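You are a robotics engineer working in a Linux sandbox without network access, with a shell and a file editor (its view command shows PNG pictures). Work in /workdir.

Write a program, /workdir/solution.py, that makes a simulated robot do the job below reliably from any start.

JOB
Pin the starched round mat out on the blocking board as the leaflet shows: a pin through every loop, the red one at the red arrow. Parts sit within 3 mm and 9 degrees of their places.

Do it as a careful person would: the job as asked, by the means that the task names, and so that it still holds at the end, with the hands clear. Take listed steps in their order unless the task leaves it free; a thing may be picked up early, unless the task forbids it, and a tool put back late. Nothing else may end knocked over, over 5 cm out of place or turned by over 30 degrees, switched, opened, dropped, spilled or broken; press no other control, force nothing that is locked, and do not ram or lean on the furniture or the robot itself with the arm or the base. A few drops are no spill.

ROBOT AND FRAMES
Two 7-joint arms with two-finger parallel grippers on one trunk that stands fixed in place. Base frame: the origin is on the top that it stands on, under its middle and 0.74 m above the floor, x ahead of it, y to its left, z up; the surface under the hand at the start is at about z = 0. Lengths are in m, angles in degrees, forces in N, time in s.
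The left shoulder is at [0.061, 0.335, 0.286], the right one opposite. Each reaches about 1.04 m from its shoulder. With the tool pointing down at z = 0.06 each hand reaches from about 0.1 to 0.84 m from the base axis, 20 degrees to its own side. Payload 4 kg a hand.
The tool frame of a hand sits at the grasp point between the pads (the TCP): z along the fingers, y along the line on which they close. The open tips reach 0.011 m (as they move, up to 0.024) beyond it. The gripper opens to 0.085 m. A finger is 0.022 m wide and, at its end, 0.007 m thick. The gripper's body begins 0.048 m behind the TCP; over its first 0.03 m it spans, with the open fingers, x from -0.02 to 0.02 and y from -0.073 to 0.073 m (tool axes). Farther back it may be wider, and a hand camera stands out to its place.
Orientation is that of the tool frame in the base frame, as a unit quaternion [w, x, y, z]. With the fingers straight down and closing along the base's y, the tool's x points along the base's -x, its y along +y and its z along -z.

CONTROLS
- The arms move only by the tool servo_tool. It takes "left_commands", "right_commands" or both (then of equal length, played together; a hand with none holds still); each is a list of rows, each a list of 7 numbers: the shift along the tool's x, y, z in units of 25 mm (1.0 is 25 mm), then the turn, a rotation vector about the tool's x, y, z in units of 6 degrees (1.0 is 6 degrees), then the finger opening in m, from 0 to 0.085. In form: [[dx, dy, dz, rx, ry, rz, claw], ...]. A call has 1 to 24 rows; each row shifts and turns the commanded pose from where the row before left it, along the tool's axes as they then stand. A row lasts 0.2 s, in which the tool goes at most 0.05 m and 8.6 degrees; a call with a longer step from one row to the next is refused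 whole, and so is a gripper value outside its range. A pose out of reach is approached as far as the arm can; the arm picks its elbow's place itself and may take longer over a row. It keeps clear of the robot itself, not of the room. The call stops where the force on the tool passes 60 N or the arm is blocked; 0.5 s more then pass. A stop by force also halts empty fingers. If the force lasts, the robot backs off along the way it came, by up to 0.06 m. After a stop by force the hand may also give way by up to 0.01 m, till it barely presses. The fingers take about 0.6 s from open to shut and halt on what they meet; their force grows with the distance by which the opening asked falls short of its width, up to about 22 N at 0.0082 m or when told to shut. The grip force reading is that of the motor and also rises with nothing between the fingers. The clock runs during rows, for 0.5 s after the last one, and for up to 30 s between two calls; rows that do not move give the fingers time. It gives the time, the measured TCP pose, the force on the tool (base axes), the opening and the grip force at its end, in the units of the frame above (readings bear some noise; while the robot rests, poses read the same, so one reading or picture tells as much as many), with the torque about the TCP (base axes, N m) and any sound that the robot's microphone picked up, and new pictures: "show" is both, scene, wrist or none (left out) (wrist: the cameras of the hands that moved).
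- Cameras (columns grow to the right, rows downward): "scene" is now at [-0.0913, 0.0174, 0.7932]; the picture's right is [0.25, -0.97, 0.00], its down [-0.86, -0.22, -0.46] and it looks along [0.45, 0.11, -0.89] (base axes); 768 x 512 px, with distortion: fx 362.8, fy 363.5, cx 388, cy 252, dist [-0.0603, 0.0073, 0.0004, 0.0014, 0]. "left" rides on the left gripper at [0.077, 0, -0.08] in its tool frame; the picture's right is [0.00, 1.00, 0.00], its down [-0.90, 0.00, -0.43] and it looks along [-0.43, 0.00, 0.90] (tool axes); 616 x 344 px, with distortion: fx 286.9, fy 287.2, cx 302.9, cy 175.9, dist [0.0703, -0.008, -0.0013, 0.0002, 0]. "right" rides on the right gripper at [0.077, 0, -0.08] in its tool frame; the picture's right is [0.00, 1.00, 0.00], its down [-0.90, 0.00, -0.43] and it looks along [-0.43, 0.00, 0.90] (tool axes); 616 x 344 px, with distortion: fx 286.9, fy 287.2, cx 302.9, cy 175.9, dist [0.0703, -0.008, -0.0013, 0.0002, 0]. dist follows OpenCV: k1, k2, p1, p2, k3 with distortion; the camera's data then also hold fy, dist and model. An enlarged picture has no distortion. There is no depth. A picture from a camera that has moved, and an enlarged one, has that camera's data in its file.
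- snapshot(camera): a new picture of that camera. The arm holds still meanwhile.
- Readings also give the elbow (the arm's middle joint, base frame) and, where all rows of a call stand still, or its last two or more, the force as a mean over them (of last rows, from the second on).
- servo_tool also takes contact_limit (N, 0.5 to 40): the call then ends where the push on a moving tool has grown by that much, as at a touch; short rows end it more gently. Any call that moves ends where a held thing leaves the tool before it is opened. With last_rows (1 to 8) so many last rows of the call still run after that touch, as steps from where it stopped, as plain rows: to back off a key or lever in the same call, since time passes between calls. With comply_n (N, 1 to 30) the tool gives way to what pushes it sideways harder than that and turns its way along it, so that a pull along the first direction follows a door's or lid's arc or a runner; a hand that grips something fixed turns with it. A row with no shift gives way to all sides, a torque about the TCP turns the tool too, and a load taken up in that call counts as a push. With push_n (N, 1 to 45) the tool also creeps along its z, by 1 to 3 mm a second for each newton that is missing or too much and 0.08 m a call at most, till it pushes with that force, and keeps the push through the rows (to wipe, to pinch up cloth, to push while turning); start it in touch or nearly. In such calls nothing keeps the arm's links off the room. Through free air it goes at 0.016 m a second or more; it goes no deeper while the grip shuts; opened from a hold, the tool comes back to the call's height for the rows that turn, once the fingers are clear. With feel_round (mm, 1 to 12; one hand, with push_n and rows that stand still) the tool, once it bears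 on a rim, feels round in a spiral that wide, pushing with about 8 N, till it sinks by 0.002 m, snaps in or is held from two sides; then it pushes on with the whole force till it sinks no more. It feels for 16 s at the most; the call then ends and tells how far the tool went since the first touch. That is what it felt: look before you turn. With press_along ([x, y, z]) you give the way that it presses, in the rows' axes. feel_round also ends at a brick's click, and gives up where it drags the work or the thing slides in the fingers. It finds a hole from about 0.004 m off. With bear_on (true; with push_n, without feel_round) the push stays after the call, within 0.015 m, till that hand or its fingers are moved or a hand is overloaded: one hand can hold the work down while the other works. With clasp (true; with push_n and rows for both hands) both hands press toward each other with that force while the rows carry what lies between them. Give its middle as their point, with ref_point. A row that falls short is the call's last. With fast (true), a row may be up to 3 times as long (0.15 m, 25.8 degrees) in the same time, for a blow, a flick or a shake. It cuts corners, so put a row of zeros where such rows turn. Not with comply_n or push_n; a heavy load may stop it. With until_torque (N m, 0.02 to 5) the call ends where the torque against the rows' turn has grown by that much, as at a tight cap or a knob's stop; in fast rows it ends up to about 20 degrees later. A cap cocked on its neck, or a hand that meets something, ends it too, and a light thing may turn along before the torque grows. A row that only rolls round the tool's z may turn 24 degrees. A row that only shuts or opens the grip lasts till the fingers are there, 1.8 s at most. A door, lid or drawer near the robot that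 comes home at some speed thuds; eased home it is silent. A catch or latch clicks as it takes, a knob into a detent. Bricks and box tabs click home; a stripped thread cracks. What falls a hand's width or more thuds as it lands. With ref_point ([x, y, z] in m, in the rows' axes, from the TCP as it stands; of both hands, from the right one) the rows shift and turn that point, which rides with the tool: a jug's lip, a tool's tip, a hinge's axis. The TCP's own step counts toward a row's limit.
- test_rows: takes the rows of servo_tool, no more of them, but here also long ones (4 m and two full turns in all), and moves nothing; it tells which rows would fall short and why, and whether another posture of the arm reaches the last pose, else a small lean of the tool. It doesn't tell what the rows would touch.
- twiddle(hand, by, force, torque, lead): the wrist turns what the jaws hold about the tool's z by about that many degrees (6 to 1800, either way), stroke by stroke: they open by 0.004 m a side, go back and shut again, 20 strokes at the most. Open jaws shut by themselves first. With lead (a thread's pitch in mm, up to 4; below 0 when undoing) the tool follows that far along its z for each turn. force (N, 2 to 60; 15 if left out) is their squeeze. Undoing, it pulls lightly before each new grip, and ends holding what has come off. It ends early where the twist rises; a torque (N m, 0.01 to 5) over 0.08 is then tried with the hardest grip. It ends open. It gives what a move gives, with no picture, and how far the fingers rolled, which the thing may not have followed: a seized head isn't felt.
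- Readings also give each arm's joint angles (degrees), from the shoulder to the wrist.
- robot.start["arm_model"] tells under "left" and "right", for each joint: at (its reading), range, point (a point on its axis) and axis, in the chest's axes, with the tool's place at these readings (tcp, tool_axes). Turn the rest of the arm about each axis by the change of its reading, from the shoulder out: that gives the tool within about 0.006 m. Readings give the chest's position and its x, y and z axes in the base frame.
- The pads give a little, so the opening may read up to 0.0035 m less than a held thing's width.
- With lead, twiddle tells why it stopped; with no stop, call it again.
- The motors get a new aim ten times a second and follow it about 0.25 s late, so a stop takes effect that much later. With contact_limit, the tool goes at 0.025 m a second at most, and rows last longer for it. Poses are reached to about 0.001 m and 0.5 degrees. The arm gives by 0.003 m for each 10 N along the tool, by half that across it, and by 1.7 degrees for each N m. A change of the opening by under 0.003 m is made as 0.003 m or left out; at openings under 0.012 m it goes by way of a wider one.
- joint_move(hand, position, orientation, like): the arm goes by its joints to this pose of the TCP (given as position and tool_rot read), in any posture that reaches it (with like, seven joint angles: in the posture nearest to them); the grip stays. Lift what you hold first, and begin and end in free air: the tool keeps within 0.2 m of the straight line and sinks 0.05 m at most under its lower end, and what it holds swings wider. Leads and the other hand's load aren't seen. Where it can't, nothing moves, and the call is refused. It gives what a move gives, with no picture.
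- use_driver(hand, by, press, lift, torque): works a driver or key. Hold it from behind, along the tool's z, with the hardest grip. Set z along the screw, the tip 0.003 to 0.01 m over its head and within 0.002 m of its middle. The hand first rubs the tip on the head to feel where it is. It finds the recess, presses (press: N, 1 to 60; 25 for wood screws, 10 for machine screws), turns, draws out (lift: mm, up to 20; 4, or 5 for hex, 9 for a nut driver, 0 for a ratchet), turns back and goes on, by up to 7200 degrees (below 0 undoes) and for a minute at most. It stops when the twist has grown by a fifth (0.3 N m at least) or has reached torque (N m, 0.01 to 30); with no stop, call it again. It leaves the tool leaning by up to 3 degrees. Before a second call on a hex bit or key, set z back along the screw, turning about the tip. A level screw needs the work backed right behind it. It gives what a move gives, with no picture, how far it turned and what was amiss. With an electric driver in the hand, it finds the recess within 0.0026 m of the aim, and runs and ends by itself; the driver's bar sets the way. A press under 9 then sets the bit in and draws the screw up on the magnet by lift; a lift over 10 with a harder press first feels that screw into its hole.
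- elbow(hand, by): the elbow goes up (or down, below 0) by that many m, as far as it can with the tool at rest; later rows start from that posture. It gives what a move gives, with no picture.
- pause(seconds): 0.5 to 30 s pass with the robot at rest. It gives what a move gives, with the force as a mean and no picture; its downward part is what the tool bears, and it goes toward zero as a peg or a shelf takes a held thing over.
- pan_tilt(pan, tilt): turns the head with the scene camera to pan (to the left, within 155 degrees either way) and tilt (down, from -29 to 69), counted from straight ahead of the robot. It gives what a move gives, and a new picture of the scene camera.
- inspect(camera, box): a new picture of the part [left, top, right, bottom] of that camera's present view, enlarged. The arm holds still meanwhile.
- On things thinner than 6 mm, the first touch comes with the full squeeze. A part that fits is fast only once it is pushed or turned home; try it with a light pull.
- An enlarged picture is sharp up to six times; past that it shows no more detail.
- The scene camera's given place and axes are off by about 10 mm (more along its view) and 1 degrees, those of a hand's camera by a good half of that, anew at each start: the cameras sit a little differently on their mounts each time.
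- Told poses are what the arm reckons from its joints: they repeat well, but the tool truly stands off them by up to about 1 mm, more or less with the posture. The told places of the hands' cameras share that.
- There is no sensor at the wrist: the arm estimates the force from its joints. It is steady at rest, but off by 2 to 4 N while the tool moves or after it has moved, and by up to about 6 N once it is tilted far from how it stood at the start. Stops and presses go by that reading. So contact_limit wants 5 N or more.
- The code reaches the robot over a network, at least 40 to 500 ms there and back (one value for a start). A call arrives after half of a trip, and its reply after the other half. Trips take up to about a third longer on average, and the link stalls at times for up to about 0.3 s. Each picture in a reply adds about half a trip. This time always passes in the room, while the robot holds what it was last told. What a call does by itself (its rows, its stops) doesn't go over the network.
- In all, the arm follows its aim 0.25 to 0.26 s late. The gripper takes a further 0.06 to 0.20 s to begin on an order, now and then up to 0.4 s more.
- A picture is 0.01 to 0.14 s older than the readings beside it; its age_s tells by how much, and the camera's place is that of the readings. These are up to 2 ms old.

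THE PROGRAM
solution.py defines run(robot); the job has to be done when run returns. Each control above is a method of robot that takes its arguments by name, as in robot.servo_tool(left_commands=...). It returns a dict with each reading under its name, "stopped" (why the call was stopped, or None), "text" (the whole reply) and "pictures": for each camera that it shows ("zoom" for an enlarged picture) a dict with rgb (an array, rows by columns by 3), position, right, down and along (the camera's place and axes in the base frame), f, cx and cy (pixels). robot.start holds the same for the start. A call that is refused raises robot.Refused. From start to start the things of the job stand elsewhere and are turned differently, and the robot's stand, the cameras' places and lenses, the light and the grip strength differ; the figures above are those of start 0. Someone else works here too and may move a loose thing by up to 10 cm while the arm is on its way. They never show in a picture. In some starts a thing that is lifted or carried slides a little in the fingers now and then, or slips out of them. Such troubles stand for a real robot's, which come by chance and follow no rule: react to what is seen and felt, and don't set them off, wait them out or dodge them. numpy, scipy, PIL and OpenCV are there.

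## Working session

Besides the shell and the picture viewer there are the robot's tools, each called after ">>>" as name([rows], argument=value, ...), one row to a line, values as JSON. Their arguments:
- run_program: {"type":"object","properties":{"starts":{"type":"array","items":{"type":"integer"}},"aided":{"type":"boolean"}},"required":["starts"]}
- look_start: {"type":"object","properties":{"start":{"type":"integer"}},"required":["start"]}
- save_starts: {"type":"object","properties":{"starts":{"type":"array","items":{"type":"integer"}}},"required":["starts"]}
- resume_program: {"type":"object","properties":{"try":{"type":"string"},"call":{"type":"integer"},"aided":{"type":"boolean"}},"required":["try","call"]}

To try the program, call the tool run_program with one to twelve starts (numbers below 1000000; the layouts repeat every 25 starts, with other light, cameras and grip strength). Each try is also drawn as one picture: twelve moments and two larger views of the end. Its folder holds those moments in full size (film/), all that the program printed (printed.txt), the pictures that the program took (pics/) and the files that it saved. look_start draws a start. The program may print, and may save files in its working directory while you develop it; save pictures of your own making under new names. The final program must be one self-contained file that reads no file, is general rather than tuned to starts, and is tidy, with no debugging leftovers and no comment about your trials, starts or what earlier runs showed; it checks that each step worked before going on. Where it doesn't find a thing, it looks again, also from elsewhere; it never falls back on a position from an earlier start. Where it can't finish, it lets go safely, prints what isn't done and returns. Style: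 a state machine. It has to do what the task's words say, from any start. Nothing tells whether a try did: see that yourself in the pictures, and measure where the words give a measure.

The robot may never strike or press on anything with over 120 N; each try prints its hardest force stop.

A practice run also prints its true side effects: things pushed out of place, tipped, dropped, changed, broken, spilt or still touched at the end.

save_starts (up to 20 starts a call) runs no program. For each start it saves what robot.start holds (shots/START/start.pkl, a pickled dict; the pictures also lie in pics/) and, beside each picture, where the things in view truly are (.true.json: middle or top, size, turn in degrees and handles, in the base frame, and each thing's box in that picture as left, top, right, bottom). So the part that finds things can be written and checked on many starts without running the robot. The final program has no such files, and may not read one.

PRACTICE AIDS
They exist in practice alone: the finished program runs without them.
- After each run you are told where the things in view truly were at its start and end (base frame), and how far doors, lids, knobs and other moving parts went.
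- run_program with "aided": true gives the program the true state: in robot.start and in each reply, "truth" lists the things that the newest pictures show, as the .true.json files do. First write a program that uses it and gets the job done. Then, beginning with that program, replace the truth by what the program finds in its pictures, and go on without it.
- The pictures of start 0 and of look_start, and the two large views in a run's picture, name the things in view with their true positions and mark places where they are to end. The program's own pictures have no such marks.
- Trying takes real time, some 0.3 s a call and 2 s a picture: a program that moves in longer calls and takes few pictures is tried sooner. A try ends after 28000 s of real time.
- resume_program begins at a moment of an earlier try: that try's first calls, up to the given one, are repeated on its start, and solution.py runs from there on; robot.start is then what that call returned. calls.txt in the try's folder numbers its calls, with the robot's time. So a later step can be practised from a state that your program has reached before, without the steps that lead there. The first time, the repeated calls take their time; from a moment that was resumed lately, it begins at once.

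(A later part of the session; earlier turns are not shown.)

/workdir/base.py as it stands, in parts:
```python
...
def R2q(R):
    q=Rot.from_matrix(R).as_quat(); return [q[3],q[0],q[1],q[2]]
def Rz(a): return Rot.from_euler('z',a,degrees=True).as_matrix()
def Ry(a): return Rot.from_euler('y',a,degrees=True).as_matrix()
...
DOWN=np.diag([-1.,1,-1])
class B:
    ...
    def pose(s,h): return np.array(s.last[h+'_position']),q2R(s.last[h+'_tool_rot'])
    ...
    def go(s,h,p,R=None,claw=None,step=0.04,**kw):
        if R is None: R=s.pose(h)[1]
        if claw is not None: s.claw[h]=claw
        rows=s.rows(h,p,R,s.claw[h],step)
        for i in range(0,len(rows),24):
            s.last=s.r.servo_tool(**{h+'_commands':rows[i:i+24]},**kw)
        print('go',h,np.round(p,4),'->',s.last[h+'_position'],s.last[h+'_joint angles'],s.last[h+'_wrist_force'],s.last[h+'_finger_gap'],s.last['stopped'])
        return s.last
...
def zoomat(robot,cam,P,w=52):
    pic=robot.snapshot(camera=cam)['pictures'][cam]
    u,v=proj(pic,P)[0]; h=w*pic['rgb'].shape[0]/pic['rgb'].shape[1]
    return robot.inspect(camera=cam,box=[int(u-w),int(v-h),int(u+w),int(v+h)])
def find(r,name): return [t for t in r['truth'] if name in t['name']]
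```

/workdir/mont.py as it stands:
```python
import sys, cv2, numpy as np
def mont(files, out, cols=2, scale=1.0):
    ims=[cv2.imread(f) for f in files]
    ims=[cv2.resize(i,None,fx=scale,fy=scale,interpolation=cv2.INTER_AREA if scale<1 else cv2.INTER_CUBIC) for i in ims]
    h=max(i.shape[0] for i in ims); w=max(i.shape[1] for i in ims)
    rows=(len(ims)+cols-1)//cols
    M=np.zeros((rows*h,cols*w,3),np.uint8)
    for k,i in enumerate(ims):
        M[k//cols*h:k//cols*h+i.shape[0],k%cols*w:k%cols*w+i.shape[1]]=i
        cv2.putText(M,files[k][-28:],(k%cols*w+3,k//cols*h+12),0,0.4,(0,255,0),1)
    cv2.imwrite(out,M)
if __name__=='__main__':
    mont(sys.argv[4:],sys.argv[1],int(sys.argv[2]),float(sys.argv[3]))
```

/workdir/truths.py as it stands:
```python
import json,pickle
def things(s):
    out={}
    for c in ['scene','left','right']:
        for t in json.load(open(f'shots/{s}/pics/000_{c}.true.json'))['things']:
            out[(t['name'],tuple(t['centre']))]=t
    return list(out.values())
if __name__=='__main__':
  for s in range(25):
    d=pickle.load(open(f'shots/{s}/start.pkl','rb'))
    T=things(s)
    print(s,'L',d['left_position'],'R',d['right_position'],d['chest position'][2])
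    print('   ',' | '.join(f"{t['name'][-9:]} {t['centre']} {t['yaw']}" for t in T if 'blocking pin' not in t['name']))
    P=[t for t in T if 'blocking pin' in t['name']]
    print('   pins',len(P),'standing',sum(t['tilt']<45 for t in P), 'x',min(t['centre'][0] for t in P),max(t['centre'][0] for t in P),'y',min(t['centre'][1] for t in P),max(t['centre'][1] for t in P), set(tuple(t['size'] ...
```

View /workdir/pics/m1.png

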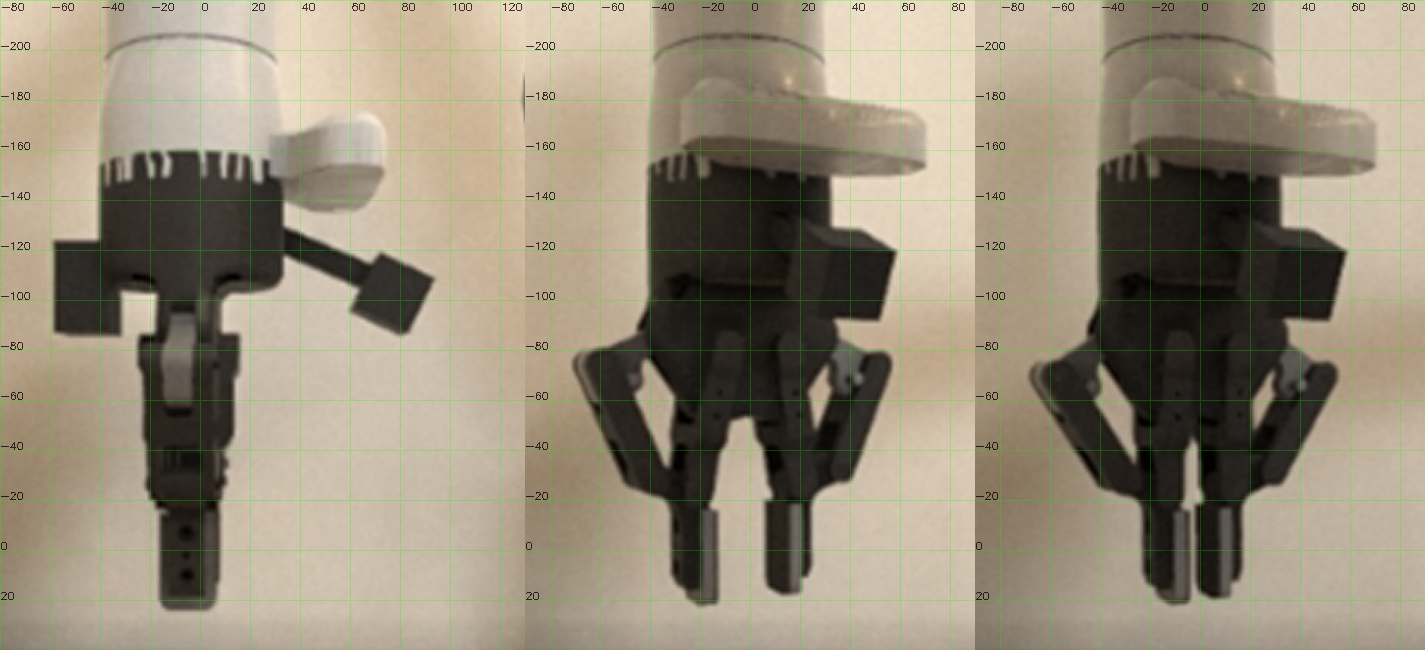

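View /workdir/pics/m2.png

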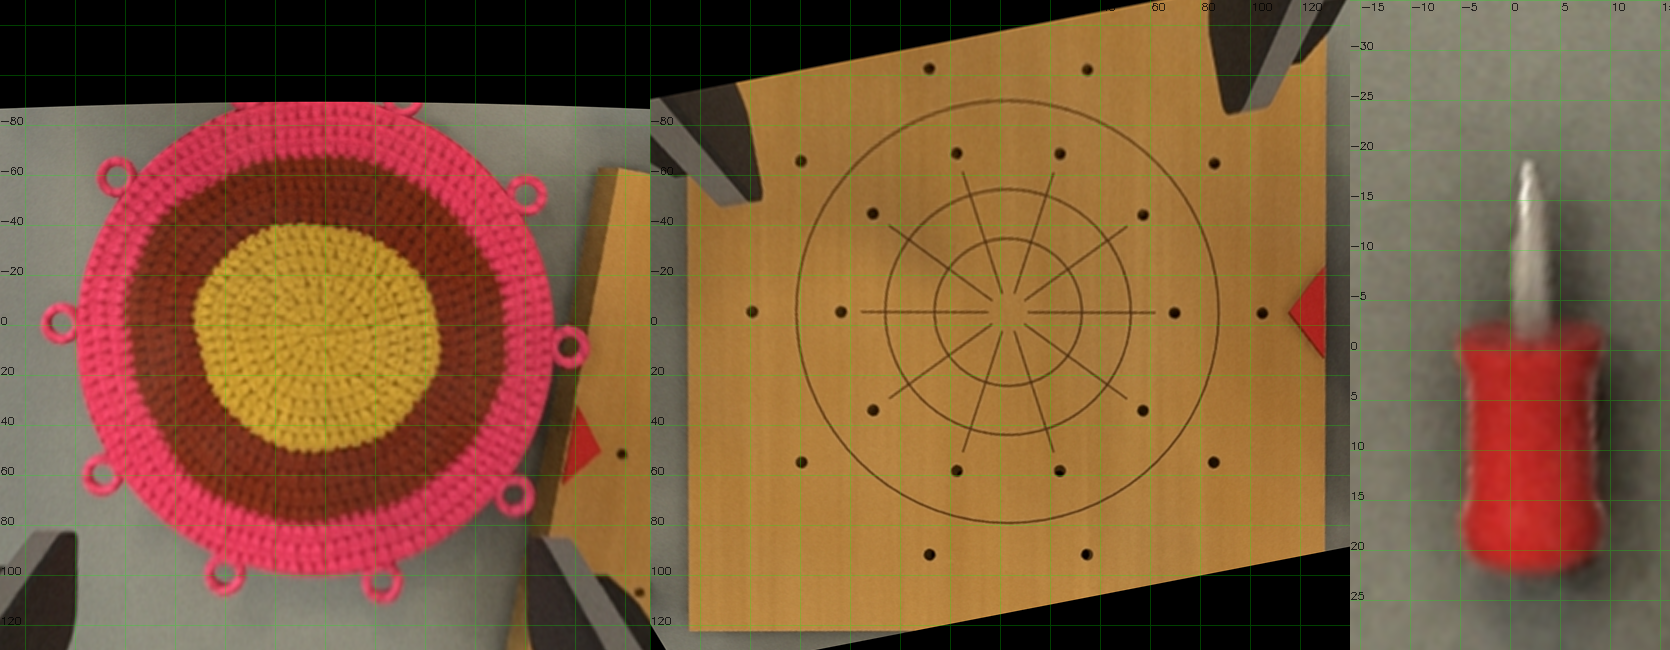

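```bash
cd /workdir; cat base.py > solution.py; cat >> solution.py <<'E'
def run(robot):
    b=B(robot)
    def mat():
        r=robot.snapshot(camera='scene'); m=find(r,'round mat')[0]; print('   mat',m['centre'],m['yaw'],m['tilt'],m['foot_top_z']); return m
    for k in range(2):
        m=mat()
        a=m['yaw']+90; a=a-36*round((a+90)/36)
        u=Rz(a)[:,0]; p=np.array(m['centre'])+0.111*u
        R=Rz(a+180)@DOWN
        b.go('right',[p[0],p[1],0.11],R,0.035)
    b.go('right',[p[0],p[1],0.066],R,0.035,contact_limit=8)
    b.go('right',[p[0],p[1],0.066],R,0.0,show='wrist')
    print(robot.pause(seconds=1)['right_wrist_force'])
    mat()
    b.go('right',[p[0],p[1],0.09],R,step=0.005,show='wrist')
    mat()
    print(robot.pause(seconds=3)['right_wrist_force'])
    mat()
    b.go('right',[p[0],p[1],0.12],R,step=0.005,show='wrist')
    mat()
    print(robot.pause(seconds=5)['right_wrist_force'])
    mat()
    b.go('right',[p[0],p[1],0.067],R,step=0.005)
    b.go('right',[p[0],p[1],0.067],R,0.035)
    b.go('right',[p[0],p[1],0.15],R,0.035)
    mat()
    b.go('left',[0.33,0.43,0.15],DOWN,0.0)
    b.go('left',[0.33,0.53,0.15],DOWN,0.0,contact_limit=6,show='both')
    print(b.last['text'][:400])
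    b.go('left',[0.33,0.43,0.15],DOWN,0.0)
E
```

```text
(no output)
```

>>> run_program(starts=[0], aided=true)

```text
start 0: the program ran to its end; ended at 42 s after 23 calls; force stops 0; side effects: none; picture: runs/005_start0/film.png
truly, at the start (base frame, m): blocking board middle [0.348, 0.105, 0.01], turned 169.0 degrees; starched round mat middle [0.265, -0.139, 0.048], turned -74.0 degrees; red blocking pin middle [0.339, 0.304, 0.007], turned 105.0 degrees; blue blocking pin middle [0.37, 0.449, 0.007], turned 5.0 degrees; blue blocking pin middle [0.424, 0.304, 0.007], turned 133.0 degrees; blue blocking pin middle [0.43, 0.488, 0.007], turned -14.0 degrees; blue blocking pin middle [0.415, 0.356, 0.024], turned 90.0 degrees; blue blocking pin middle [0.5, 0.473, 0.007], turned 98.0 degrees; blue blocking pin middle [0.475, 0.299, 0.007], turned -49.0 degrees; blue blocking pin middle [0.248, 0.491, 0.007], turned 13.0 degrees; blue blocking pin middle [0.255, 0.298, 0.007], turned 58.0 degrees; blue blocking pin middle [0.335, 0.396, 0.024], turned 90.0 degrees; pin block middle [0.375, 0.375, 0.01], turned -90.0 degrees; leaflet middle [0.629, 0.126, 0.133], turned -92.0 degrees
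truly, at the end (base frame, m): blocking board middle [0.348, 0.105, 0.01], turned 169.0 degrees; starched round mat middle [0.264, -0.14, 0.048], turned -74.0 degrees; red blocking pin middle [0.339, 0.304, 0.007], turned 105.0 degrees; blue blocking pin middle [0.37, 0.449, 0.007], turned 5.0 degrees; blue blocking pin middle [0.424, 0.304, 0.007], turned 133.0 degrees; blue blocking pin middle [0.43, 0.488, 0.007], turned -14.0 degrees; blue blocking pin middle [0.415, 0.356, 0.024], turned 90.0 degrees; blue blocking pin middle [0.5, 0.473, 0.007], turned 98.0 degrees; blue blocking pin middle [0.475, 0.299, 0.007], turned -49.0 degrees; blue blocking pin middle [0.248, 0.491, 0.007], turned 13.0 degrees; blue blocking pin middle [0.255, 0.298, 0.007], turned 58.0 degrees; blue blocking pin middle [0.335, 0.396, 0.024], turned 90.0 degrees; pin block middle [0.375, 0.375, 0.01], turned -90.0 degrees; wooden peg middle [0.345, -0.47, 0.058], turned 90.0 degrees; wooden peg middle [0.345, -0.52, 0.058], turned 90.0 degrees; beech arm middle [0.245, -0.52, 0.009], turned -90.0 degrees
53.5, 175.7] [0.2, 1.1, 0.9] 0.0356 None
   mat [0.265, -0.139, 0.048] -74.0 0 [0.046, 0.05]
go right [ 0.2611 -0.2499  0.11  ] -> [0.2607, -0.249, 0.1104] [-35.8, 43.4, -89.0, 141.2, 57.1, 55.4, 173.7] [0.3, 1.5, 1.4] 0.0356 None
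go right [ 0.2611 -0.2499  0.066 ] -> [0.2613, -0.2507, 0.0662] [-29.6, 53.7, -83.3, 144.9, 71.6, 57.3, 160.4] [0.8, 1.8, 1.2] 0.0356 None
go right [ 0.2611 -0.2499  0.066 ] -> [0.2617, -0.2496, 0.0659] [-29.6, 56.5, -85.7, 144.8, 72.0, 60.6, 158.8] [-0.2, 0.9, 3.7] 0.0157 None
[-0.2, 0.9, 3.3]
   mat [0.264, -0.139, 0.049] -73.0 1 [0.045, 0.053]
go right [ 0.2611 -0.2499  0.09  ] -> [0.261, -0.2506, 0.0891] [-32.7, 53.6, -91.2, 143.5, 65.9, 62.2, 163.2] [0.1, 0.6, -0.1] 0.0157 None
   mat [0.263, -0.14, 0.072] -73.0 1 [0.067, 0.076]
[0.0, 0.8, -0.1]
   mat [0.263, -0.14, 0.072] -73.0 1 [0.067, 0.076]
go right [ 0.2611 -0.2499  0.12  ] -> [0.2602, -0.2492, 0.1206] [-35.9, 52.6, -99.6, 140.7, 58.5, 67.5, 166.4] [-0.3, 1.6, 0.0] 0.0157 None
   mat [0.263, -0.139, 0.102] -74.0 1 [0.099, 0.106]
[-0.4, 1.6, 0.0]
   mat [0.263, -0.139, 0.102] -74.0 1 [0.099, 0.106]
go right [ 0.2611 -0.2499  0.067 ] -> [0.2609, -0.2503, 0.0663] [-29.4, 58.2, -87.3, 144.7, 71.8, 63.0, 157.9] [0.0, 1.1, 2.1] 0.0157 None
go right [ 0.2611 -0.2499  0.067 ] -> [0.2621, -0.2502, 0.0673] [-29.6, 57.9, -87.5, 144.9, 72.1, 62.9, 157.6] [0.4, 0.9, 0.1] 0.0347 None
go right [ 0.2611 -0.2499  0.15  ] -> [0.2611, -0.2498, 0.15] [-37.4, 56.4, -109.4, 137.4, 53.8, 77.0, 166.3] [0.5, 1.5, 0.2] 0.0347 None
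   mat [0.264, -0.14, 0.048] -74.0 0 [0.046, 0.05]
go left [0.33 0.43 0.15] -> [0.3307, 0.4301, 0.1502] [4.0, 11.8, 28.9, 128.8, -8.9, 41.0, -148.8] [0.8, -1.5, -0.6] 0.0 None
go left [0.33 0.53 0.15] -> [0.3298, 0.4789, 0.15] [-3.7, 14.4, 30.6, 125.8, -10.8, 42.1, -138.3] [0.6, -2.2, -0.4] 0.0 stopped in row 2 (left hand): the force on the tool changed by as much as was asked; the commanded pose now lies on the row's line, as far along as the tool got
t: 39.4
left_position: [0.3298, 0.4789, 0.15]
left_tool_rot: [0.002, 0.001, 1.0, 0.001]
left_wrist_force: [0.6, -2.2, -0.4]
left_torque: [0.19, -0.08, -0.17]
left_finger_gap: 0.0
left_gripper_force: 15.6
left_joint angles: [-3.7, 14.4, 30.6, 125.8, -10.8, 42.1, -138.3]
left_elbow: [0.1668, 0.3431, 0.6931]
right_position: [0.261, -0.2503, 0.1497]
right_tool_rot: [0.001, -0.695, 0.719, 0.001]
right_
go left [0.33 0.43 0.15] -> [0.3305, 0.4302, 0.1498] [4.6, 12.2, 29.5, 128.5, -9.0, 41.5, -148.8] [0.9, 1.4, 0.9] 0.0 None
```

```bash
cd /workdir; python3 - <<'E'
from truths import things
from base import *
for s in range(25):
    T=things(s); blk=[t for t in T if t['name']=='pin block'][0]; brd=[t for t in T if 'board' in t['name']][0]
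    out=[]
    P=[t for t in T if 'blocking pin' in t['name']]
    for t in P:
        if t['tilt']<45: continue
        c=np.array(t['centre']); d=Rz(t['yaw'])[:,1]; h=c-0.009*d
        def db(b):
            q=np.abs(Rz(b['yaw']).T@(h-b['centre']))[:2]-np.array(b['size'][:2])/2
            return np.linalg.norm(np.maximum(q,0))
        dp=min(np.linalg.norm(c[:2]-np.array(o['centre'][:2])) for o in P if o is not t)
        out.append((db(blk),db(brd),dp,np.hypot(h[0]-.06,h[1]-.33)))
    S=[np.round(Rz(blk['yaw']).T@(np.array(t['centre'])-blk['centre']),3)[:2].tolist() for t in P if t['tilt']<45]
    print(s,np.round(np.min(out,0),3),S)
E
cat base.py > solution.py; cat >> solution.py <<'E'
import time
def run(robot):
    b=B(robot)
    def pin(cam='left'):
        r=robot.snapshot(camera=cam); m=find(r,'red blocking')[0]; print('   pin',m['centre'],m['yaw'],m['tilt'],m['foot_top_z'],[ (t['centre'],t['yaw']) for t in find(r,'board')]); return m
    b.go('right',[0.30,-0.3,0.25],DOWN)
    for k in range(2):
        m=pin(); d=Rz(m['yaw'])[:,1]; h=np.array(m['centre'])-0.009*d
        R=Rz(m['yaw']-90)@DOWN
        b.go('left',[h[0],h[1],0.07],R,0.026)
    b.go('left',[h[0],h[1],0.01],R,0.026,contact_limit=5,step=0.002)
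    print(robot.pause(seconds=0.5)['left_wrist_force'])
    b.go('left',[h[0],h[1],0.026],R,0.026)
    b.go('left',[h[0],h[1],0.026],R,0.0)
    b.go('left',[h[0],h[1],0.1],R)
    pin()
    R=Rz(-90)@DOWN
    b.go('left',[0.35,0.16,0.1],R)
    b.go('left',[0.35,0.16,0.0465],R,step=0.01)
    b.go('left',[0.35,0.16,0.0465],R,0.026)
    b.go('left',[0.35,0.16,0.1],R)
    m=pin(); d=Rz(m['yaw'])[:,1]; h=np.array(m['centre'])-0.009*d
    R=Rz(m['yaw']-90)@DOWN@Ry(55)
    corner=np.array([-0.011,0,0.023])
    p=h+0.002*d+[0,0,-0.006]-R@corner
    r=b.last=robot.joint_move(hand='left',position=(p+[0,0,0.04]).tolist(),orientation=R2q(R)); print(r['text'][:330])
    b.go('left',p-[0,0,0.01],R,0.026,contact_limit=5,step=0.002)
    print(robot.pause(seconds=0.5)['left_wrist_force'])
    b.go('left',p,R,0.026)
    b.go('left',p,R,0.0)
    m=pin()
    zoomat(robot,'left',m['centre'],70)
    p1,R1=b.pose('left'); tip=R1.T@(np.array(m['centre'])+0.019*d-p1); tip[1]=0; print('tip',tip)
    b.go('left',p+[0,0,0.06],R)
    R=Rz(m['yaw']-90)@DOWN@Ry(-35)
    R=Rz(90)@DOWN@Ry(-35)
    hole=np.array([0.348,0.105,0.02])+0.104*Rz(169+90+180)[:,0]
    r=b.last=robot.joint_move(hand='left',position=(hole+[0,0,0.08]-R@tip).tolist(),orientation=R2q(R)); print(r['text'][:330])
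    m=pin()
    b.go('left',hole+[0,0,0.002]-R@tip,R)
    m=pin()
    zoomat(robot,'left',hole+[0,0,0.015],90)
    zoomat(robot,'scene',hole,64)
    b.go('left',hole+[0,0,-0.008]-R@tip,R,step=0.001,contact_limit=6)
    print(robot.pause(seconds=0.5)['left_wrist_force'])
    m=pin()
    zoomat(robot,'left',hole+[0,0,0.015],90)
    b.go('left',b.pose('left')[0],R,0.03)
    robot.pause(seconds=1)
    m=pin()
    zoomat(robot,'left',hole+[0,0,0.015],90)
E
```

```text
0 [0.025 0.038 0.051 0.206] [[0.019, 0.04], [-0.021, -0.04]]
1 [0.03  0.043 0.055 0.201] [[-0.021, 0.0], [0.021, -0.0], [-0.021, 0.04]]
2 [0.027 0.022 0.058 0.139] [[-0.021, 0.0], [0.021, -0.0], [0.019, 0.04], [-0.021, 0.08], [-0.021, -0.04]]
3 [0.015 0.031 0.033 0.139] [[0.021, -0.04], [0.019, 0.04]]
4 [0.028 0.025 0.072 0.192] [[0.021, -0.04], [0.021, 0.0], [0.019, 0.039], [0.003, -0.106], [-0.02, -0.04]]
5 [0.028 0.042 0.052 0.136] [[0.021, -0.04], [-0.021, 0.04], [0.019, 0.04], [0.021, 0.08]]
6 [0.018 0.011 0.041 0.128] [[-0.021, 0.04], [0.019, 0.04], [-0.021, -0.04]]
7 [0.02  0.04  0.028 0.145] [[0.021, -0.0]]
8 [0.025 0.05  0.03  0.272] [[0.021, -0.0], [-0.021, -0.04]]
9 [0.025 0.033 0.052 0.166] [[0.021, -0.04], [0.019, 0.04], [-0.021, -0.04]]
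10 [0.031 0.075 0.055 0.214] [[0.021, -0.04], [0.021, -0.0], [0.019, 0.04], [0.021, -0.08]]
11 [0.028 0.052 0.055 0.154] [[0.02, 0.001], [0.019, 0.04], [0.02, 0.081]]
12 [0.025 0.077 0.059 0.16 ] [[0.021, -0.04], [0.019, 0.04]]
13 [0.018 0.027 0.041 0.115] [[-0.021, 0.0], [0.019, 0.04]]
14 [0.017 0.027 0.048 0.131] [[0.02, -0.0], [0.019, 0.039], [0.02, -0.08]]
15 [0.022 0.042 0.045 0.189] [[-0.021, 0.0], [0.021, -0.0], [0.019, 0.04]]
16 [0.032 0.034 0.051 0.238] [[0.021, -0.04], [-0.021, 0.0], [0.019, 0.04]]
17 [0.014 0.05  0.059 0.157] [[-0.021, 0.0]]
18 [0.021 0.043 0.055 0.121] [[0.021, -0.04], [-0.021, 0.08], [0.021, 0.08], [-0.021, -0.04]]
19 [0.032 0.027 0.05  0.09 ] [[0.021, -0.04], [0.021, -0.0], [0.019, 0.04], [-0.021, 0.08], [-0.021, -0.04]]
20 [0.039 0.039 0.065 0.257] [[0.021, -0.04], [0.019, 0.04], [0.021, -0.08], [-0.021, -0.04]]
21 [0.015 0.057 0.057 0.3  ] [[0.02, -0.04], [0.02, 0.0], [-0.021, 0.041], [0.019, 0.04]]
22 [0.031 0.071 0.064 0.141] [[0.021, -0.04], [0.021, -0.0], [0.019, 0.04]]
23 [0.016 0.039 0.068 0.213] [[0.021, -0.04], [0.019, 0.04], [0.021, -0.08]]
24 [0.042 0.05  0.057 0.137] [[0.021, -0.04], [0.021, 0.0], [-0.021, 0.039], [0.019, 0.039], [-0.021, 0.079]]
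```

>>> run_program(starts=[0], aided=true)

```text
start 0: the program ran to its end; ended at 67 s after 45 calls; force stops 0; side effects: none; picture: runs/006_start0/film.png
truly, at the start (base frame, m): blocking board middle [0.348, 0.105, 0.01], turned 169.0 degrees; starched round mat middle [0.265, -0.139, 0.048], turned -74.0 degrees; red blocking pin middle [0.339, 0.304, 0.007], turned 105.0 degrees; blue blocking pin middle [0.37, 0.449, 0.007], turned 5.0 degrees; blue blocking pin middle [0.424, 0.304, 0.007], turned 133.0 degrees; blue blocking pin middle [0.43, 0.488, 0.007], turned -14.0 degrees; blue blocking pin middle [0.415, 0.356, 0.024], turned 90.0 degrees; blue blocking pin middle [0.5, 0.473, 0.007], turned 98.0 degrees; blue blocking pin middle [0.475, 0.299, 0.007], turned -49.0 degrees; blue blocking pin middle [0.248, 0.491, 0.007], turned 13.0 degrees; blue blocking pin middle [0.255, 0.298, 0.007], turned 58.0 degrees; blue blocking pin middle [0.335, 0.396, 0.024], turned 90.0 degrees; pin block middle [0.375, 0.375, 0.01], turned -90.0 degrees; leaflet middle [0.629, 0.126, 0.133], turned -92.0 degrees
truly, at the end (base frame, m): blocking board middle [0.348, 0.105, 0.01], turned 169.0 degrees; starched round mat middle [0.265, -0.139, 0.048], turned -74.0 degrees; red blocking pin middle [0.367, 0.207, 0.025], turned 164.0 degrees; blue blocking pin middle [0.37, 0.449, 0.007], turned 5.0 degrees; blue blocking pin middle [0.424, 0.304, 0.007], turned 133.0 degrees; blue blocking pin middle [0.415, 0.356, 0.024], turned 90.0 degrees; blue blocking pin middle [0.5, 0.473, 0.007], turned 98.0 degrees; blue blocking pin middle [0.475, 0.299, 0.007], turned -49.0 degrees; blue blocking pin middle [0.248, 0.491, 0.007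], turned 13.0 degrees; blue blocking pin middle [0.255, 0.298, 0.007], turned 58.0 degrees; blue blocking pin middle [0.335, 0.396, 0.024], turned 90.0 degrees; pin block middle [0.375, 0.375, 0.01], turned -90.0 degrees; wooden peg middle [0.345, -0.47, 0.058], turned 90.0 degrees; leaflet middle [0.629, 0.126, 0.133], turned -92.0 degrees; wooden peg middle [0.395, -0.47, 0.058], turned 90.0 degrees; wooden peg middle [0.345, -0.52, 0.058], turned 90.0 degrees
.9, 23.1, -103.1] [0.6, -1.6, 0.7] 0.0263 None
go left [0.35 0.16 0.1 ] -> [0.3499, 0.1592, 0.1007] [44.2, 23.4, 17.9, 124.2, -12.3, 34.1, -107.6] [1.1, -0.2, -0.4] 0.0263 None
   pin [0.352, 0.169, 0.027] 0.0 90 [0.019, 0.035] [([0.348, 0.105, 0.01], 169.0)]
t: 30.3
left_position: [0.3519, 0.1492, 0.0833]
left_tool_rot: [-0.326, 0.628, 0.627, 0.326]
left_wrist_force: [0.1, -0.7, -2.2]
left_torque: [0.11, -0.16, -0.05]
left_finger_gap: 0.0263
left_gripper_force: 0.0
left_joint angles: [82.4, 64.3, 46.7, 91.6, -2.8, 77.2, -128.9]
left_elbow: [0.118, -0.0468, 0.464]
right_position: [0.
go left [0.352  0.1495 0.0332] -> [0.352, 0.1487, 0.0427] [81.4, 68.7, 44.8, 90.7, -5.1, 74.3, -130.2] [-1.2, -3.7, 3.5] 0.0263 stopped in row 2 (left hand): the force on the tool changed by as much as was asked; the commanded pose now lies on the row's line, as far along as the tool got
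[-1.1, -2.4, 1.0]
go left [0.352  0.1495 0.0432] -> [0.3519, 0.1497, 0.0436] [81.7, 68.9, 45.0, 90.7, -4.9, 74.6, -130.5] [0.2, -3.4, -0.6] 0.0263 None
go left [0.352  0.1495 0.0432] -> [0.3521, 0.1492, 0.0432] [81.6, 68.9, 45.0, 90.6, -5.0, 74.6, -130.5] [-0.5, -2.9, 1.8] 0.0137 None
   pin [0.352, 0.169, 0.027] 0.0 90 [0.018, 0.035] [([0.348, 0.105, 0.01], 169.0)]
tip [0.00884398 0.         0.0411055 ]
go left [0.352  0.1495 0.1032] -> [0.3518, 0.1504, 0.1028] [82.6, 62.0, 47.6, 92.0, -1.7, 78.5, -128.1] [0.6, -2.4, -3.2] 0.0137 None
t: 53.9
left_position: [0.3675, 0.1913, 0.1387]
left_tool_rot: [-0.213, 0.674, -0.674, -0.213]
left_wrist_force: [0.7, 0.2, -1.2]
left_torque: [0.02, -0.07, 0.08]
left_finger_gap: 0.0137
left_gripper_force: 21.7
left_joint angles: [25.5, 38.9, -30.4, 104.4, 38.6, 77.9, 13.9]
left_elbow: [0.2991, 0.2231, 0.6159]
right_position: [
   pin [0.368, 0.208, 0.119] 165.0 0 [0.1, 0.138] [([0.348, 0.105, 0.01], 169.0)]
go left [0.3678 0.1908 0.0607] -> [0.3686, 0.1902, 0.0602] [28.1, 47.8, -26.7, 106.6, 43.6, 69.1, 7.2] [0.9, -1.2, 0.0] 0.0137 None
   pin [0.368, 0.207, 0.04] 165.0 0 [0.021, 0.059] [([0.348, 0.105, 0.01], 169.0)]
go left [0.3678 0.1908 0.0507] -> [0.3671, 0.1905, 0.0513] [27.4, 48.8, -27.7, 107.2, 45.0, 68.1, 5.6] [0.1, -2.6, 0.3] 0.0137 None
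[-0.1, -2.6, 0.2]
   pin [0.367, 0.207, 0.031] 165.0 0 [0.012, 0.05] [([0.348, 0.105, 0.01], 169.0)]
go left [0.3671 0.1905 0.0513] -> [0.3671, 0.1904, 0.0513] [27.6, 49.1, -27.6, 106.8, 44.9, 68.7, 5.7] [0.4, -3.2, -0.2] 0.0297 None
   pin [0.367, 0.207, 0.025] 164.0 6 [0.005, 0.045] [([0.348, 0.105, 0.01], 169.0)]
```

```bash
cd /workdir; D=$(ls -d runs/* | tail -1); cut -c1-220 $D/printed.txt | head -48; python3 mont.py pics/m1.png 2 1 $D/pics/*zoom*.png
```

```text
go right [ 0.3  -0.3   0.25] -> [0.2993, -0.3, 0.2507] [20.5, -5.7, 12.5, 123.0, 1.2, 62.5, 171.3] [0.2, 1.7, 0.3] 0.0851 None
   pin [0.339, 0.304, 0.007] 105.0 90 [0.0, 0.014] [([0.348, 0.105, 0.01], 169.0)]
go left [0.3477 0.3063 0.07  ] -> [0.3469, 0.3067, 0.0701] [28.8, 25.8, 31.9, 135.0, -31.4, 26.2, -165.9] [0.1, -1.3, 1.0] 0.026 None
   pin [0.339, 0.304, 0.007] 105.0 90 [0.0, 0.014] [([0.348, 0.105, 0.01], 169.0)]
go left [0.3477 0.3063 0.07  ] -> [0.3494, 0.3057, 0.0706] [30.3, 26.1, 33.6, 134.6, -32.4, 26.9, -165.1] [-0.8, -0.1, 0.8] 0.026 None
go left [0.3477 0.3063 0.01  ] -> [0.3484, 0.3058, 0.0237] [22.4, 33.7, 23.9, 136.5, -47.5, 17.7, -151.2] [1.1, 0.2, 2.6] 0.026 stopped in row 2 (left hand): the force on the tool changed by as much as was asked; the com
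[1.2, 0.1, 2.1]
go left [0.3477 0.3063 0.026 ] -> [0.3483, 0.3068, 0.0258] [22.7, 33.4, 24.5, 136.5, -47.0, 18.1, -151.4] [1.0, -0.2, 0.9] 0.026 None
go left [0.3477 0.3063 0.026 ] -> [0.3475, 0.3054, 0.026] [22.9, 33.4, 24.4, 136.6, -47.1, 18.0, -151.6] [0.8, -0.4, 0.5] 0.014 None
go left [0.3477 0.3063 0.1   ] -> [0.3476, 0.3075, 0.1007] [38.6, 22.2, 44.3, 133.4, -29.0, 33.5, -166.7] [-0.2, -0.3, -0.1] 0.014 None
   pin [0.339, 0.305, 0.082] 105.0 90 [0.074, 0.089] [([0.348, 0.105, 0.01], 169.0)]
go left [0.35 0.16 0.1 ] -> [0.349, 0.1598, 0.0992] [43.7, 23.4, 17.1, 124.5, -11.8, 33.6, -107.9] [0.8, 0.4, -0.1] 0.014 None
go left [0.35   0.16   0.0465] -> [0.3504, 0.1603, 0.0463] [39.4, 31.1, 12.5, 127.1, -16.7, 23.2, -103.3] [-0.5, -1.3, 0.4] 0.014 None
go left [0.35   0.16   0.0465] -> [0.35, 0.1596, 0.0465] [39.3, 31.1, 12.4, 127.1, -16.9, 23.1, -103.1] [0.6, -1.6, 0.7] 0.0263 None
go left [0.35 0.16 0.1 ] -> [0.3499, 0.1592, 0.1007] [44.2, 23.4, 17.9, 124.2, -12.3, 34.1, -107.6] [1.1, -0.2, -0.4] 0.0263 None
   pin [0.352, 0.169, 0.027] 0.0 90 [0.019, 0.035] [([0.348, 0.105, 0.01], 169.0)]
t: 30.3
left_position: [0.3519, 0.1492, 0.0833]
left_tool_rot: [-0.326, 0.628, 0.627, 0.326]
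left_wrist_force: [0.1, -0.7, -2.2]
left_torque: [0.11, -0.16, -0.05]
left_finger_gap: 0.0263
left_gripper_force: 0.0
left_joint angles: [82.4, 64.3, 46.7, 91.6, -2.8, 77.2, -128.9]
left_elbow: [0.118, -0.0468, 0.464]
right_position: [0.
go left [0.352  0.1495 0.0332] -> [0.352, 0.1487, 0.0427] [81.4, 68.7, 44.8, 90.7, -5.1, 74.3, -130.2] [-1.2, -3.7, 3.5] 0.0263 stopped in row 2 (left hand): the force on the tool changed by as much as was asked; the com
[-1.1, -2.4, 1.0]
go left [0.352  0.1495 0.0432] -> [0.3519, 0.1497, 0.0436] [81.7, 68.9, 45.0, 90.7, -4.9, 74.6, -130.5] [0.2, -3.4, -0.6] 0.0263 None
go left [0.352  0.1495 0.0432] -> [0.3521, 0.1492, 0.0432] [81.6, 68.9, 45.0, 90.6, -5.0, 74.6, -130.5] [-0.5, -2.9, 1.8] 0.0137 None
   pin [0.352, 0.169, 0.027] 0.0 90 [0.018, 0.035] [([0.348, 0.105, 0.01], 169.0)]
tip [0.00884398 0.         0.0411055 ]
go left [0.352  0.1495 0.1032] -> [0.3518, 0.1504, 0.1028] [82.6, 62.0, 47.6, 92.0, -1.7, 78.5, -128.1] [0.6, -2.4, -3.2] 0.0137 None
t: 53.9
left_position: [0.3675, 0.1913, 0.1387]
left_tool_rot: [-0.213, 0.674, -0.674, -0.213]
left_wrist_force: [0.7, 0.2, -1.2]
left_torque: [0.02, -0.07, 0.08]
left_finger_gap: 0.0137
left_gripper_force: 21.7
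left_joint angles: [25.5, 38.9, -30.4, 104.4, 38.6, 77.9, 13.9]
left_elbow: [0.2991, 0.2231, 0.6159]
right_position: [
   pin [0.368, 0.208, 0.119] 165.0 0 [0.1, 0.138] [([0.348, 0.105, 0.01], 169.0)]
go left [0.3678 0.1908 0.0607] -> [0.3686, 0.1902, 0.0602] [28.1, 47.8, -26.7, 106.6, 43.6, 69.1, 7.2] [0.9, -1.2, 0.0] 0.0137 None
   pin [0.368, 0.207, 0.04] 165.0 0 [0.021, 0.059] [([0.348, 0.105, 0.01], 169.0)]
go left [0.3678 0.1908 0.0507] -> [0.3671, 0.1905, 0.0513] [27.4, 48.8, -27.7, 107.2, 45.0, 68.1, 5.6] [0.1, -2.6, 0.3] 0.0137 None
[-0.1, -2.6, 0.2]
```

View /workdir/pics/m1.png

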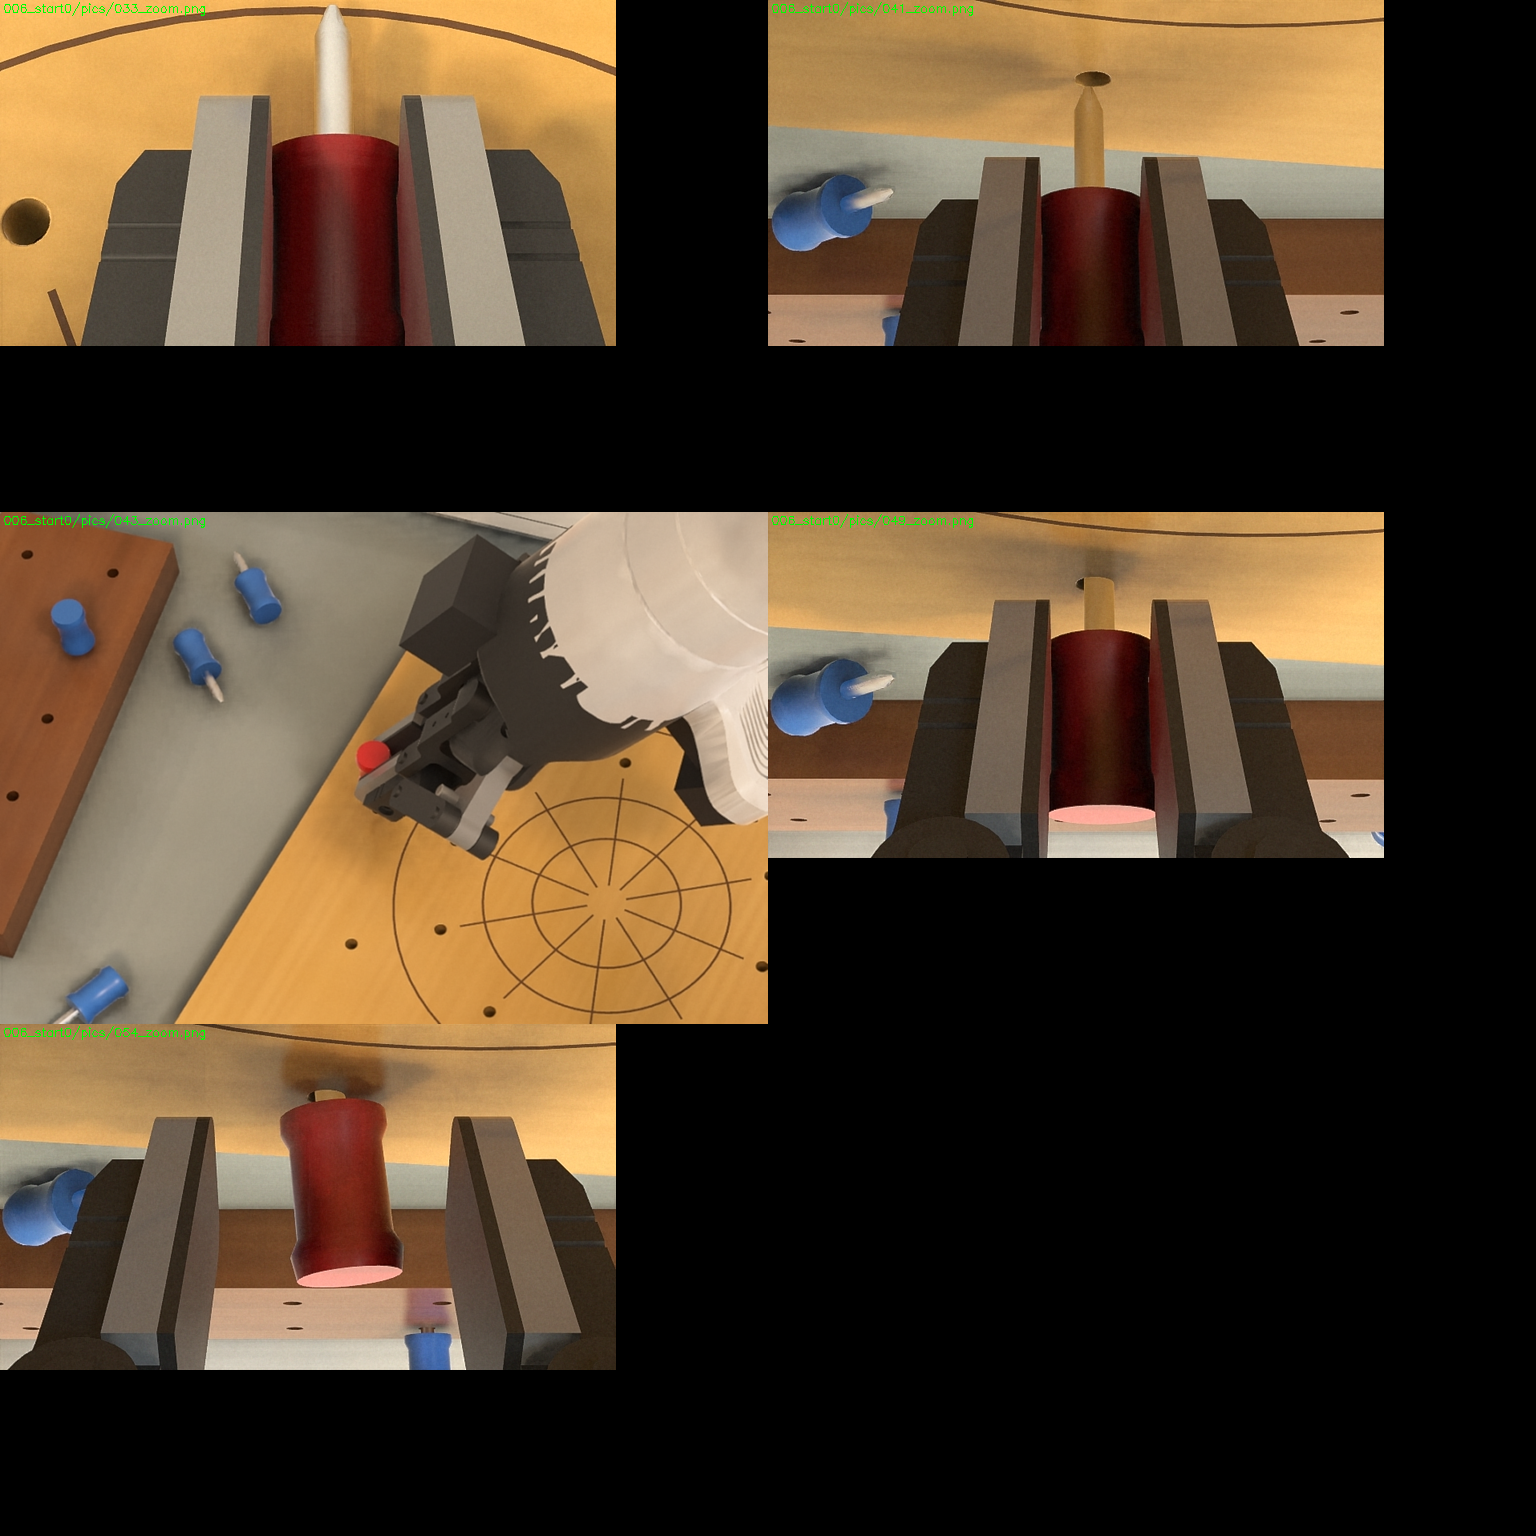

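```bash
cd /workdir; sed -n 28,36p runs/006_start0/calls.txt; cat base.py > solution.py; cat >> solution.py <<'E'
def run(robot):
    b=B(robot); b.claw['left']=0
    def pin(cam='left'):
        r=robot.snapshot(camera=cam); m=find(r,'red blocking')[0]; return (m['centre'],m['tilt'],[ (t['centre'],t['yaw']) for t in find(r,'board')])
    cmd,R=b.pose('left')
    def mv(d,n=1,**kw):
        nonlocal cmd
        d=np.array(d,float)/1000; cmd=cmd+d
        b.last=robot.servo_tool(left_commands=[[*map(float,R.T@d/n/0.025),0,0,0,0]]*n,**kw)
        p,Rm=b.pose('left')
        return np.round((p-cmd)*1000,1), np.round(np.degrees(Rot.from_matrix(Rm@R.T).as_rotvec()),2)
    for d in [(0,0,0),(0,0,-10),(0,0,0),(0,0,-10),(0,0,-10),(0,0,-1),(0,0,-1),(0,0,-1),(.3,0,0),(.3,0,0),(.3,0,0),(.1,0,0),(.1,0,0),(-.3,0,0),(-.3,0,0),(-1,0,0),(-1,0,0),(2,0,0),(0,0,-3),(0,0,-3),(0,0,-3)]:
        print(d,*mv(d))
    tip=np.array([0.00884398,0,0.0411055]); hole=np.array([0.348,0.105,0.02])+0.104*Rz(169+90+180)[:,0]
    for k in range(3):
        P=hole+[0,0,0.03+0.002*k]-R@tip
        b.last=robot.joint_move(hand='left',position=P.tolist(),orientation=R2q(R),like=b.last['left_joint angles']); print('jm',b.last['t'],np.round((b.pose('left')[0]-P)*1000,1))
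    cmd=P
    for off in [0,1,-1,1.5,-1.5,2,-2,2.5,-2.5,3]:
        P=hole+[off/1000,0,0.002]-R@tip
        e=mv((P-cmd)*1000)[0]
        mv((0,0,-9),contact_limit=5)
        print(off,e,np.round((b.pose('left')[0]+R@tip-hole)*1000,1),b.last['left_wrist_force'],bool(b.last['stopped']),pin())
        if b.last['stopped']: cmd=b.pose('left')[0]
        mv((0,0,12))
E
```

```text
28 53.9 s joint_move
29 54.1 s snapshot
30 55.4 s servo_tool
31 55.6 s snapshot
32 56.0 s snapshot
33 56.4 s inspect
34 56.7 s snapshot
35 57.1 s inspect
36 60.0 s servo_tool
```

>>> resume_program(try="runs/006_start0", call=28, aided=true)

```text
start 0: the program ran to its end; ended at 111 s after 64 calls; force stops 0; side effects: bl pin0 is still touched; picture: runs/007_start0/film.png
truly, at the start (base frame, m): blocking board middle [0.348, 0.105, 0.01], turned 169.0 degrees; starched round mat middle [0.265, -0.139, 0.048], turned -74.0 degrees; red blocking pin middle [0.339, 0.304, 0.007], turned 105.0 degrees; blue blocking pin middle [0.37, 0.449, 0.007], turned 5.0 degrees; blue blocking pin middle [0.424, 0.304, 0.007], turned 133.0 degrees; blue blocking pin middle [0.43, 0.488, 0.007], turned -14.0 degrees; blue blocking pin middle [0.415, 0.356, 0.024], turned 90.0 degrees; blue blocking pin middle [0.5, 0.473, 0.007], turned 98.0 degrees; blue blocking pin middle [0.475, 0.299, 0.007], turned -49.0 degrees; blue blocking pin middle [0.248, 0.491, 0.007], turned 13.0 degrees; blue blocking pin middle [0.255, 0.298, 0.007], turned 58.0 degrees; blue blocking pin middle [0.335, 0.396, 0.024], turned 90.0 degrees; pin block middle [0.375, 0.375, 0.01], turned -90.0 degrees; leaflet middle [0.629, 0.126, 0.133], turned -92.0 degrees
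truly, at the end (base frame, m): blocking board middle [0.347, 0.105, 0.01], turned 170.0 degrees; starched round mat middle [0.265, -0.139, 0.048], turned -74.0 degrees; red blocking pin middle [0.37, 0.208, 0.051], turned 165.0 degrees; blue blocking pin middle [0.37, 0.449, 0.007], turned 5.0 degrees; blue blocking pin middle [0.424, 0.304, 0.007], turned 133.0 degrees; blue blocking pin middle [0.415, 0.356, 0.024], turned 90.0 degrees; blue blocking pin middle [0.5, 0.473, 0.007], turned 98.0 degrees; blue blocking pin middle [0.475, 0.299, 0.007], turned -49.0 degrees; blue blocking pin middle [0.248, 0.491, 0.007], turned 13.0 degrees; blue blocking pin middle [0.255, 0.298, 0.007], turned 58.0 degrees; blue blocking pin middle [0.335, 0.396, 0.024], turned 90.0 degrees; pin block middle [0.375, 0.375, 0.01], turned -90.0 degrees; wooden peg middle [0.345, -0.47, 0.058], turned 90.0 degrees; leaflet middle [0.629, 0.126, 0.133], turned -92.0 degrees; wooden peg middle [0.395, -0.47, 0.058], turned 90.0 degrees; wooden peg middle [0.345, -0.52, 0.058], turned 90.0 degrees
(0, 0, 0) [ 0.  -0.1 -0.2] [-0.02 -0.02  0.08]
(0, 0, -10) [ 0.3 -0.5 -0.1] [0. 0. 0.]
(0, 0, 0) [ 0.1 -0.3 -0.1] [-0.02 -0.02  0.08]
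(0, 0, -10) [-0.1 -0.4 -0.3] [-0.02 -0.02  0.08]
(0, 0, -10) [-0.1  0.4  0.3] [0.15 0.   0.  ]
(0, 0, -1) [ 0.1 -0.3  0.2] [0.05 0.05 0.1 ]
(0, 0, -1) [ 0.1 -0.5  0.1] [0.05 0.05 0.1 ]
(0, 0, -1) [ 0.3 -0.4  0. ] [0.05 0.05 0.1 ]
(0.3, 0, 0) [-0.1 -0.4  0.2] [0.05 0.05 0.1 ]
(0.3, 0, 0) [-0.4 -0.4  0.1] [0.05 0.05 0.1 ]
(0.3, 0, 0) [ 0.5 -0.3  0.2] [0.05 0.05 0.1 ]
(0.1, 0, 0) [ 0.2 -0.3  0.1] [0.05 0.05 0.1 ]
(0.1, 0, 0) [ 0.1 -0.3  0.1] [0.05 0.05 0.1 ]
(-0.3, 0, 0) [ 0.4 -0.3  0.1] [0.05 0.05 0.1 ]
(-0.3, 0, 0) [-0.7 -0.5  0. ] [0. 0. 0.]
(-1, 0, 0) [-0.5 -0.8 -0.1] [0.05 0.05 0.1 ]
(-1, 0, 0) [-0.4  0.   0.2] [ 0.05 -0.1   0.05]
(2, 0, 0) [ 0.4 -0.7  0. ] [0.05 0.05 0.1 ]
(0, 0, -3) [ 0.3  0.  -0.2] [0.05 0.05 0.1 ]
(0, 0, -3) [ 0.3 -0.4  0. ] [0.05 0.05 0.1 ]
(0, 0, -3) [-0.1 -0.6  0.3] [0.05 0.05 0.1 ]
jm 74.6 [-0.4 -0.2 -0.5]
jm 75.6 [-0.7  0.1 -0.1]
jm 76.5 [-0.1 -0.  -0. ]
0 [ 0.1 -0.1 -0.1] [ 0.3 -0.  -6.9] [0.2, -0.8, 0.7] False ([0.368, 0.207, 0.032], 0, [([0.348, 0.105, 0.01], 169.0)])
1 [ 0.2 -0.  -0.4] [ 0.6  0.3 -7.3] [0.7, -2.3, 0.5] False ([0.368, 0.207, 0.031], 0, [([0.348, 0.105, 0.01], 169.0)])
-1 [ 0.6 -0.1 -0.2] [-0.5  0.3 -6.9] [1.5, -2.5, 1.5] False ([0.367, 0.207, 0.031], 0, [([0.348, 0.105, 0.01], 169.0)])
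1.5 [ 0.1  0.2 -1. ] [ 1.8 -0.1  0.3] [1.0, -2.1, 0.0] True ([0.369, 0.207, 0.039], 0, [([0.348, 0.105, 0.01], 169.0)])
-1.5 [-0.1  0.2  0.2] [-1.4  0.5 -6.8] [0.8, -3.2, 1.0] False ([0.366, 0.208, 0.032], 0, [([0.348, 0.105, 0.01], 169.0)])
2 [-0.3  0.4  0.5] [2.  0.2 0.1] [-0.9, -0.7, 0.3] True ([0.37, 0.207, 0.039], 0, [([0.348, 0.105, 0.01], 170.0)])
-2 [-1.   0.3  0.1] [-2.   0.2 -6.4] [1.7, -2.4, 0.0] False ([0.366, 0.207, 0.032], 0, [([0.348, 0.105, 0.01], 170.0)])
2.5 [-0.5  0.1 -0. ] [2.5 0.3 0.2] [-0.7, -2.4, 0.3] True ([0.37, 0.207, 0.039], 0, [([0.347, 0.105, 0.01], 170.0)])
-2.5 [-0.9 -0.3  0.3] [-2.5  0.1 -6.9] [0.6, -2.8, 0.5] False ([0.365, 0.207, 0.032], 0, [([0.347, 0.105, 0.01], 170.0)])
3 [-0.3  0.7 -0.4] [ 3.  -0.5 -0. ] [-0.7, -1.7, 0.5] True ([0.371, 0.206, 0.039], 0, [([0.347, 0.105, 0.01], 170.0)])
```

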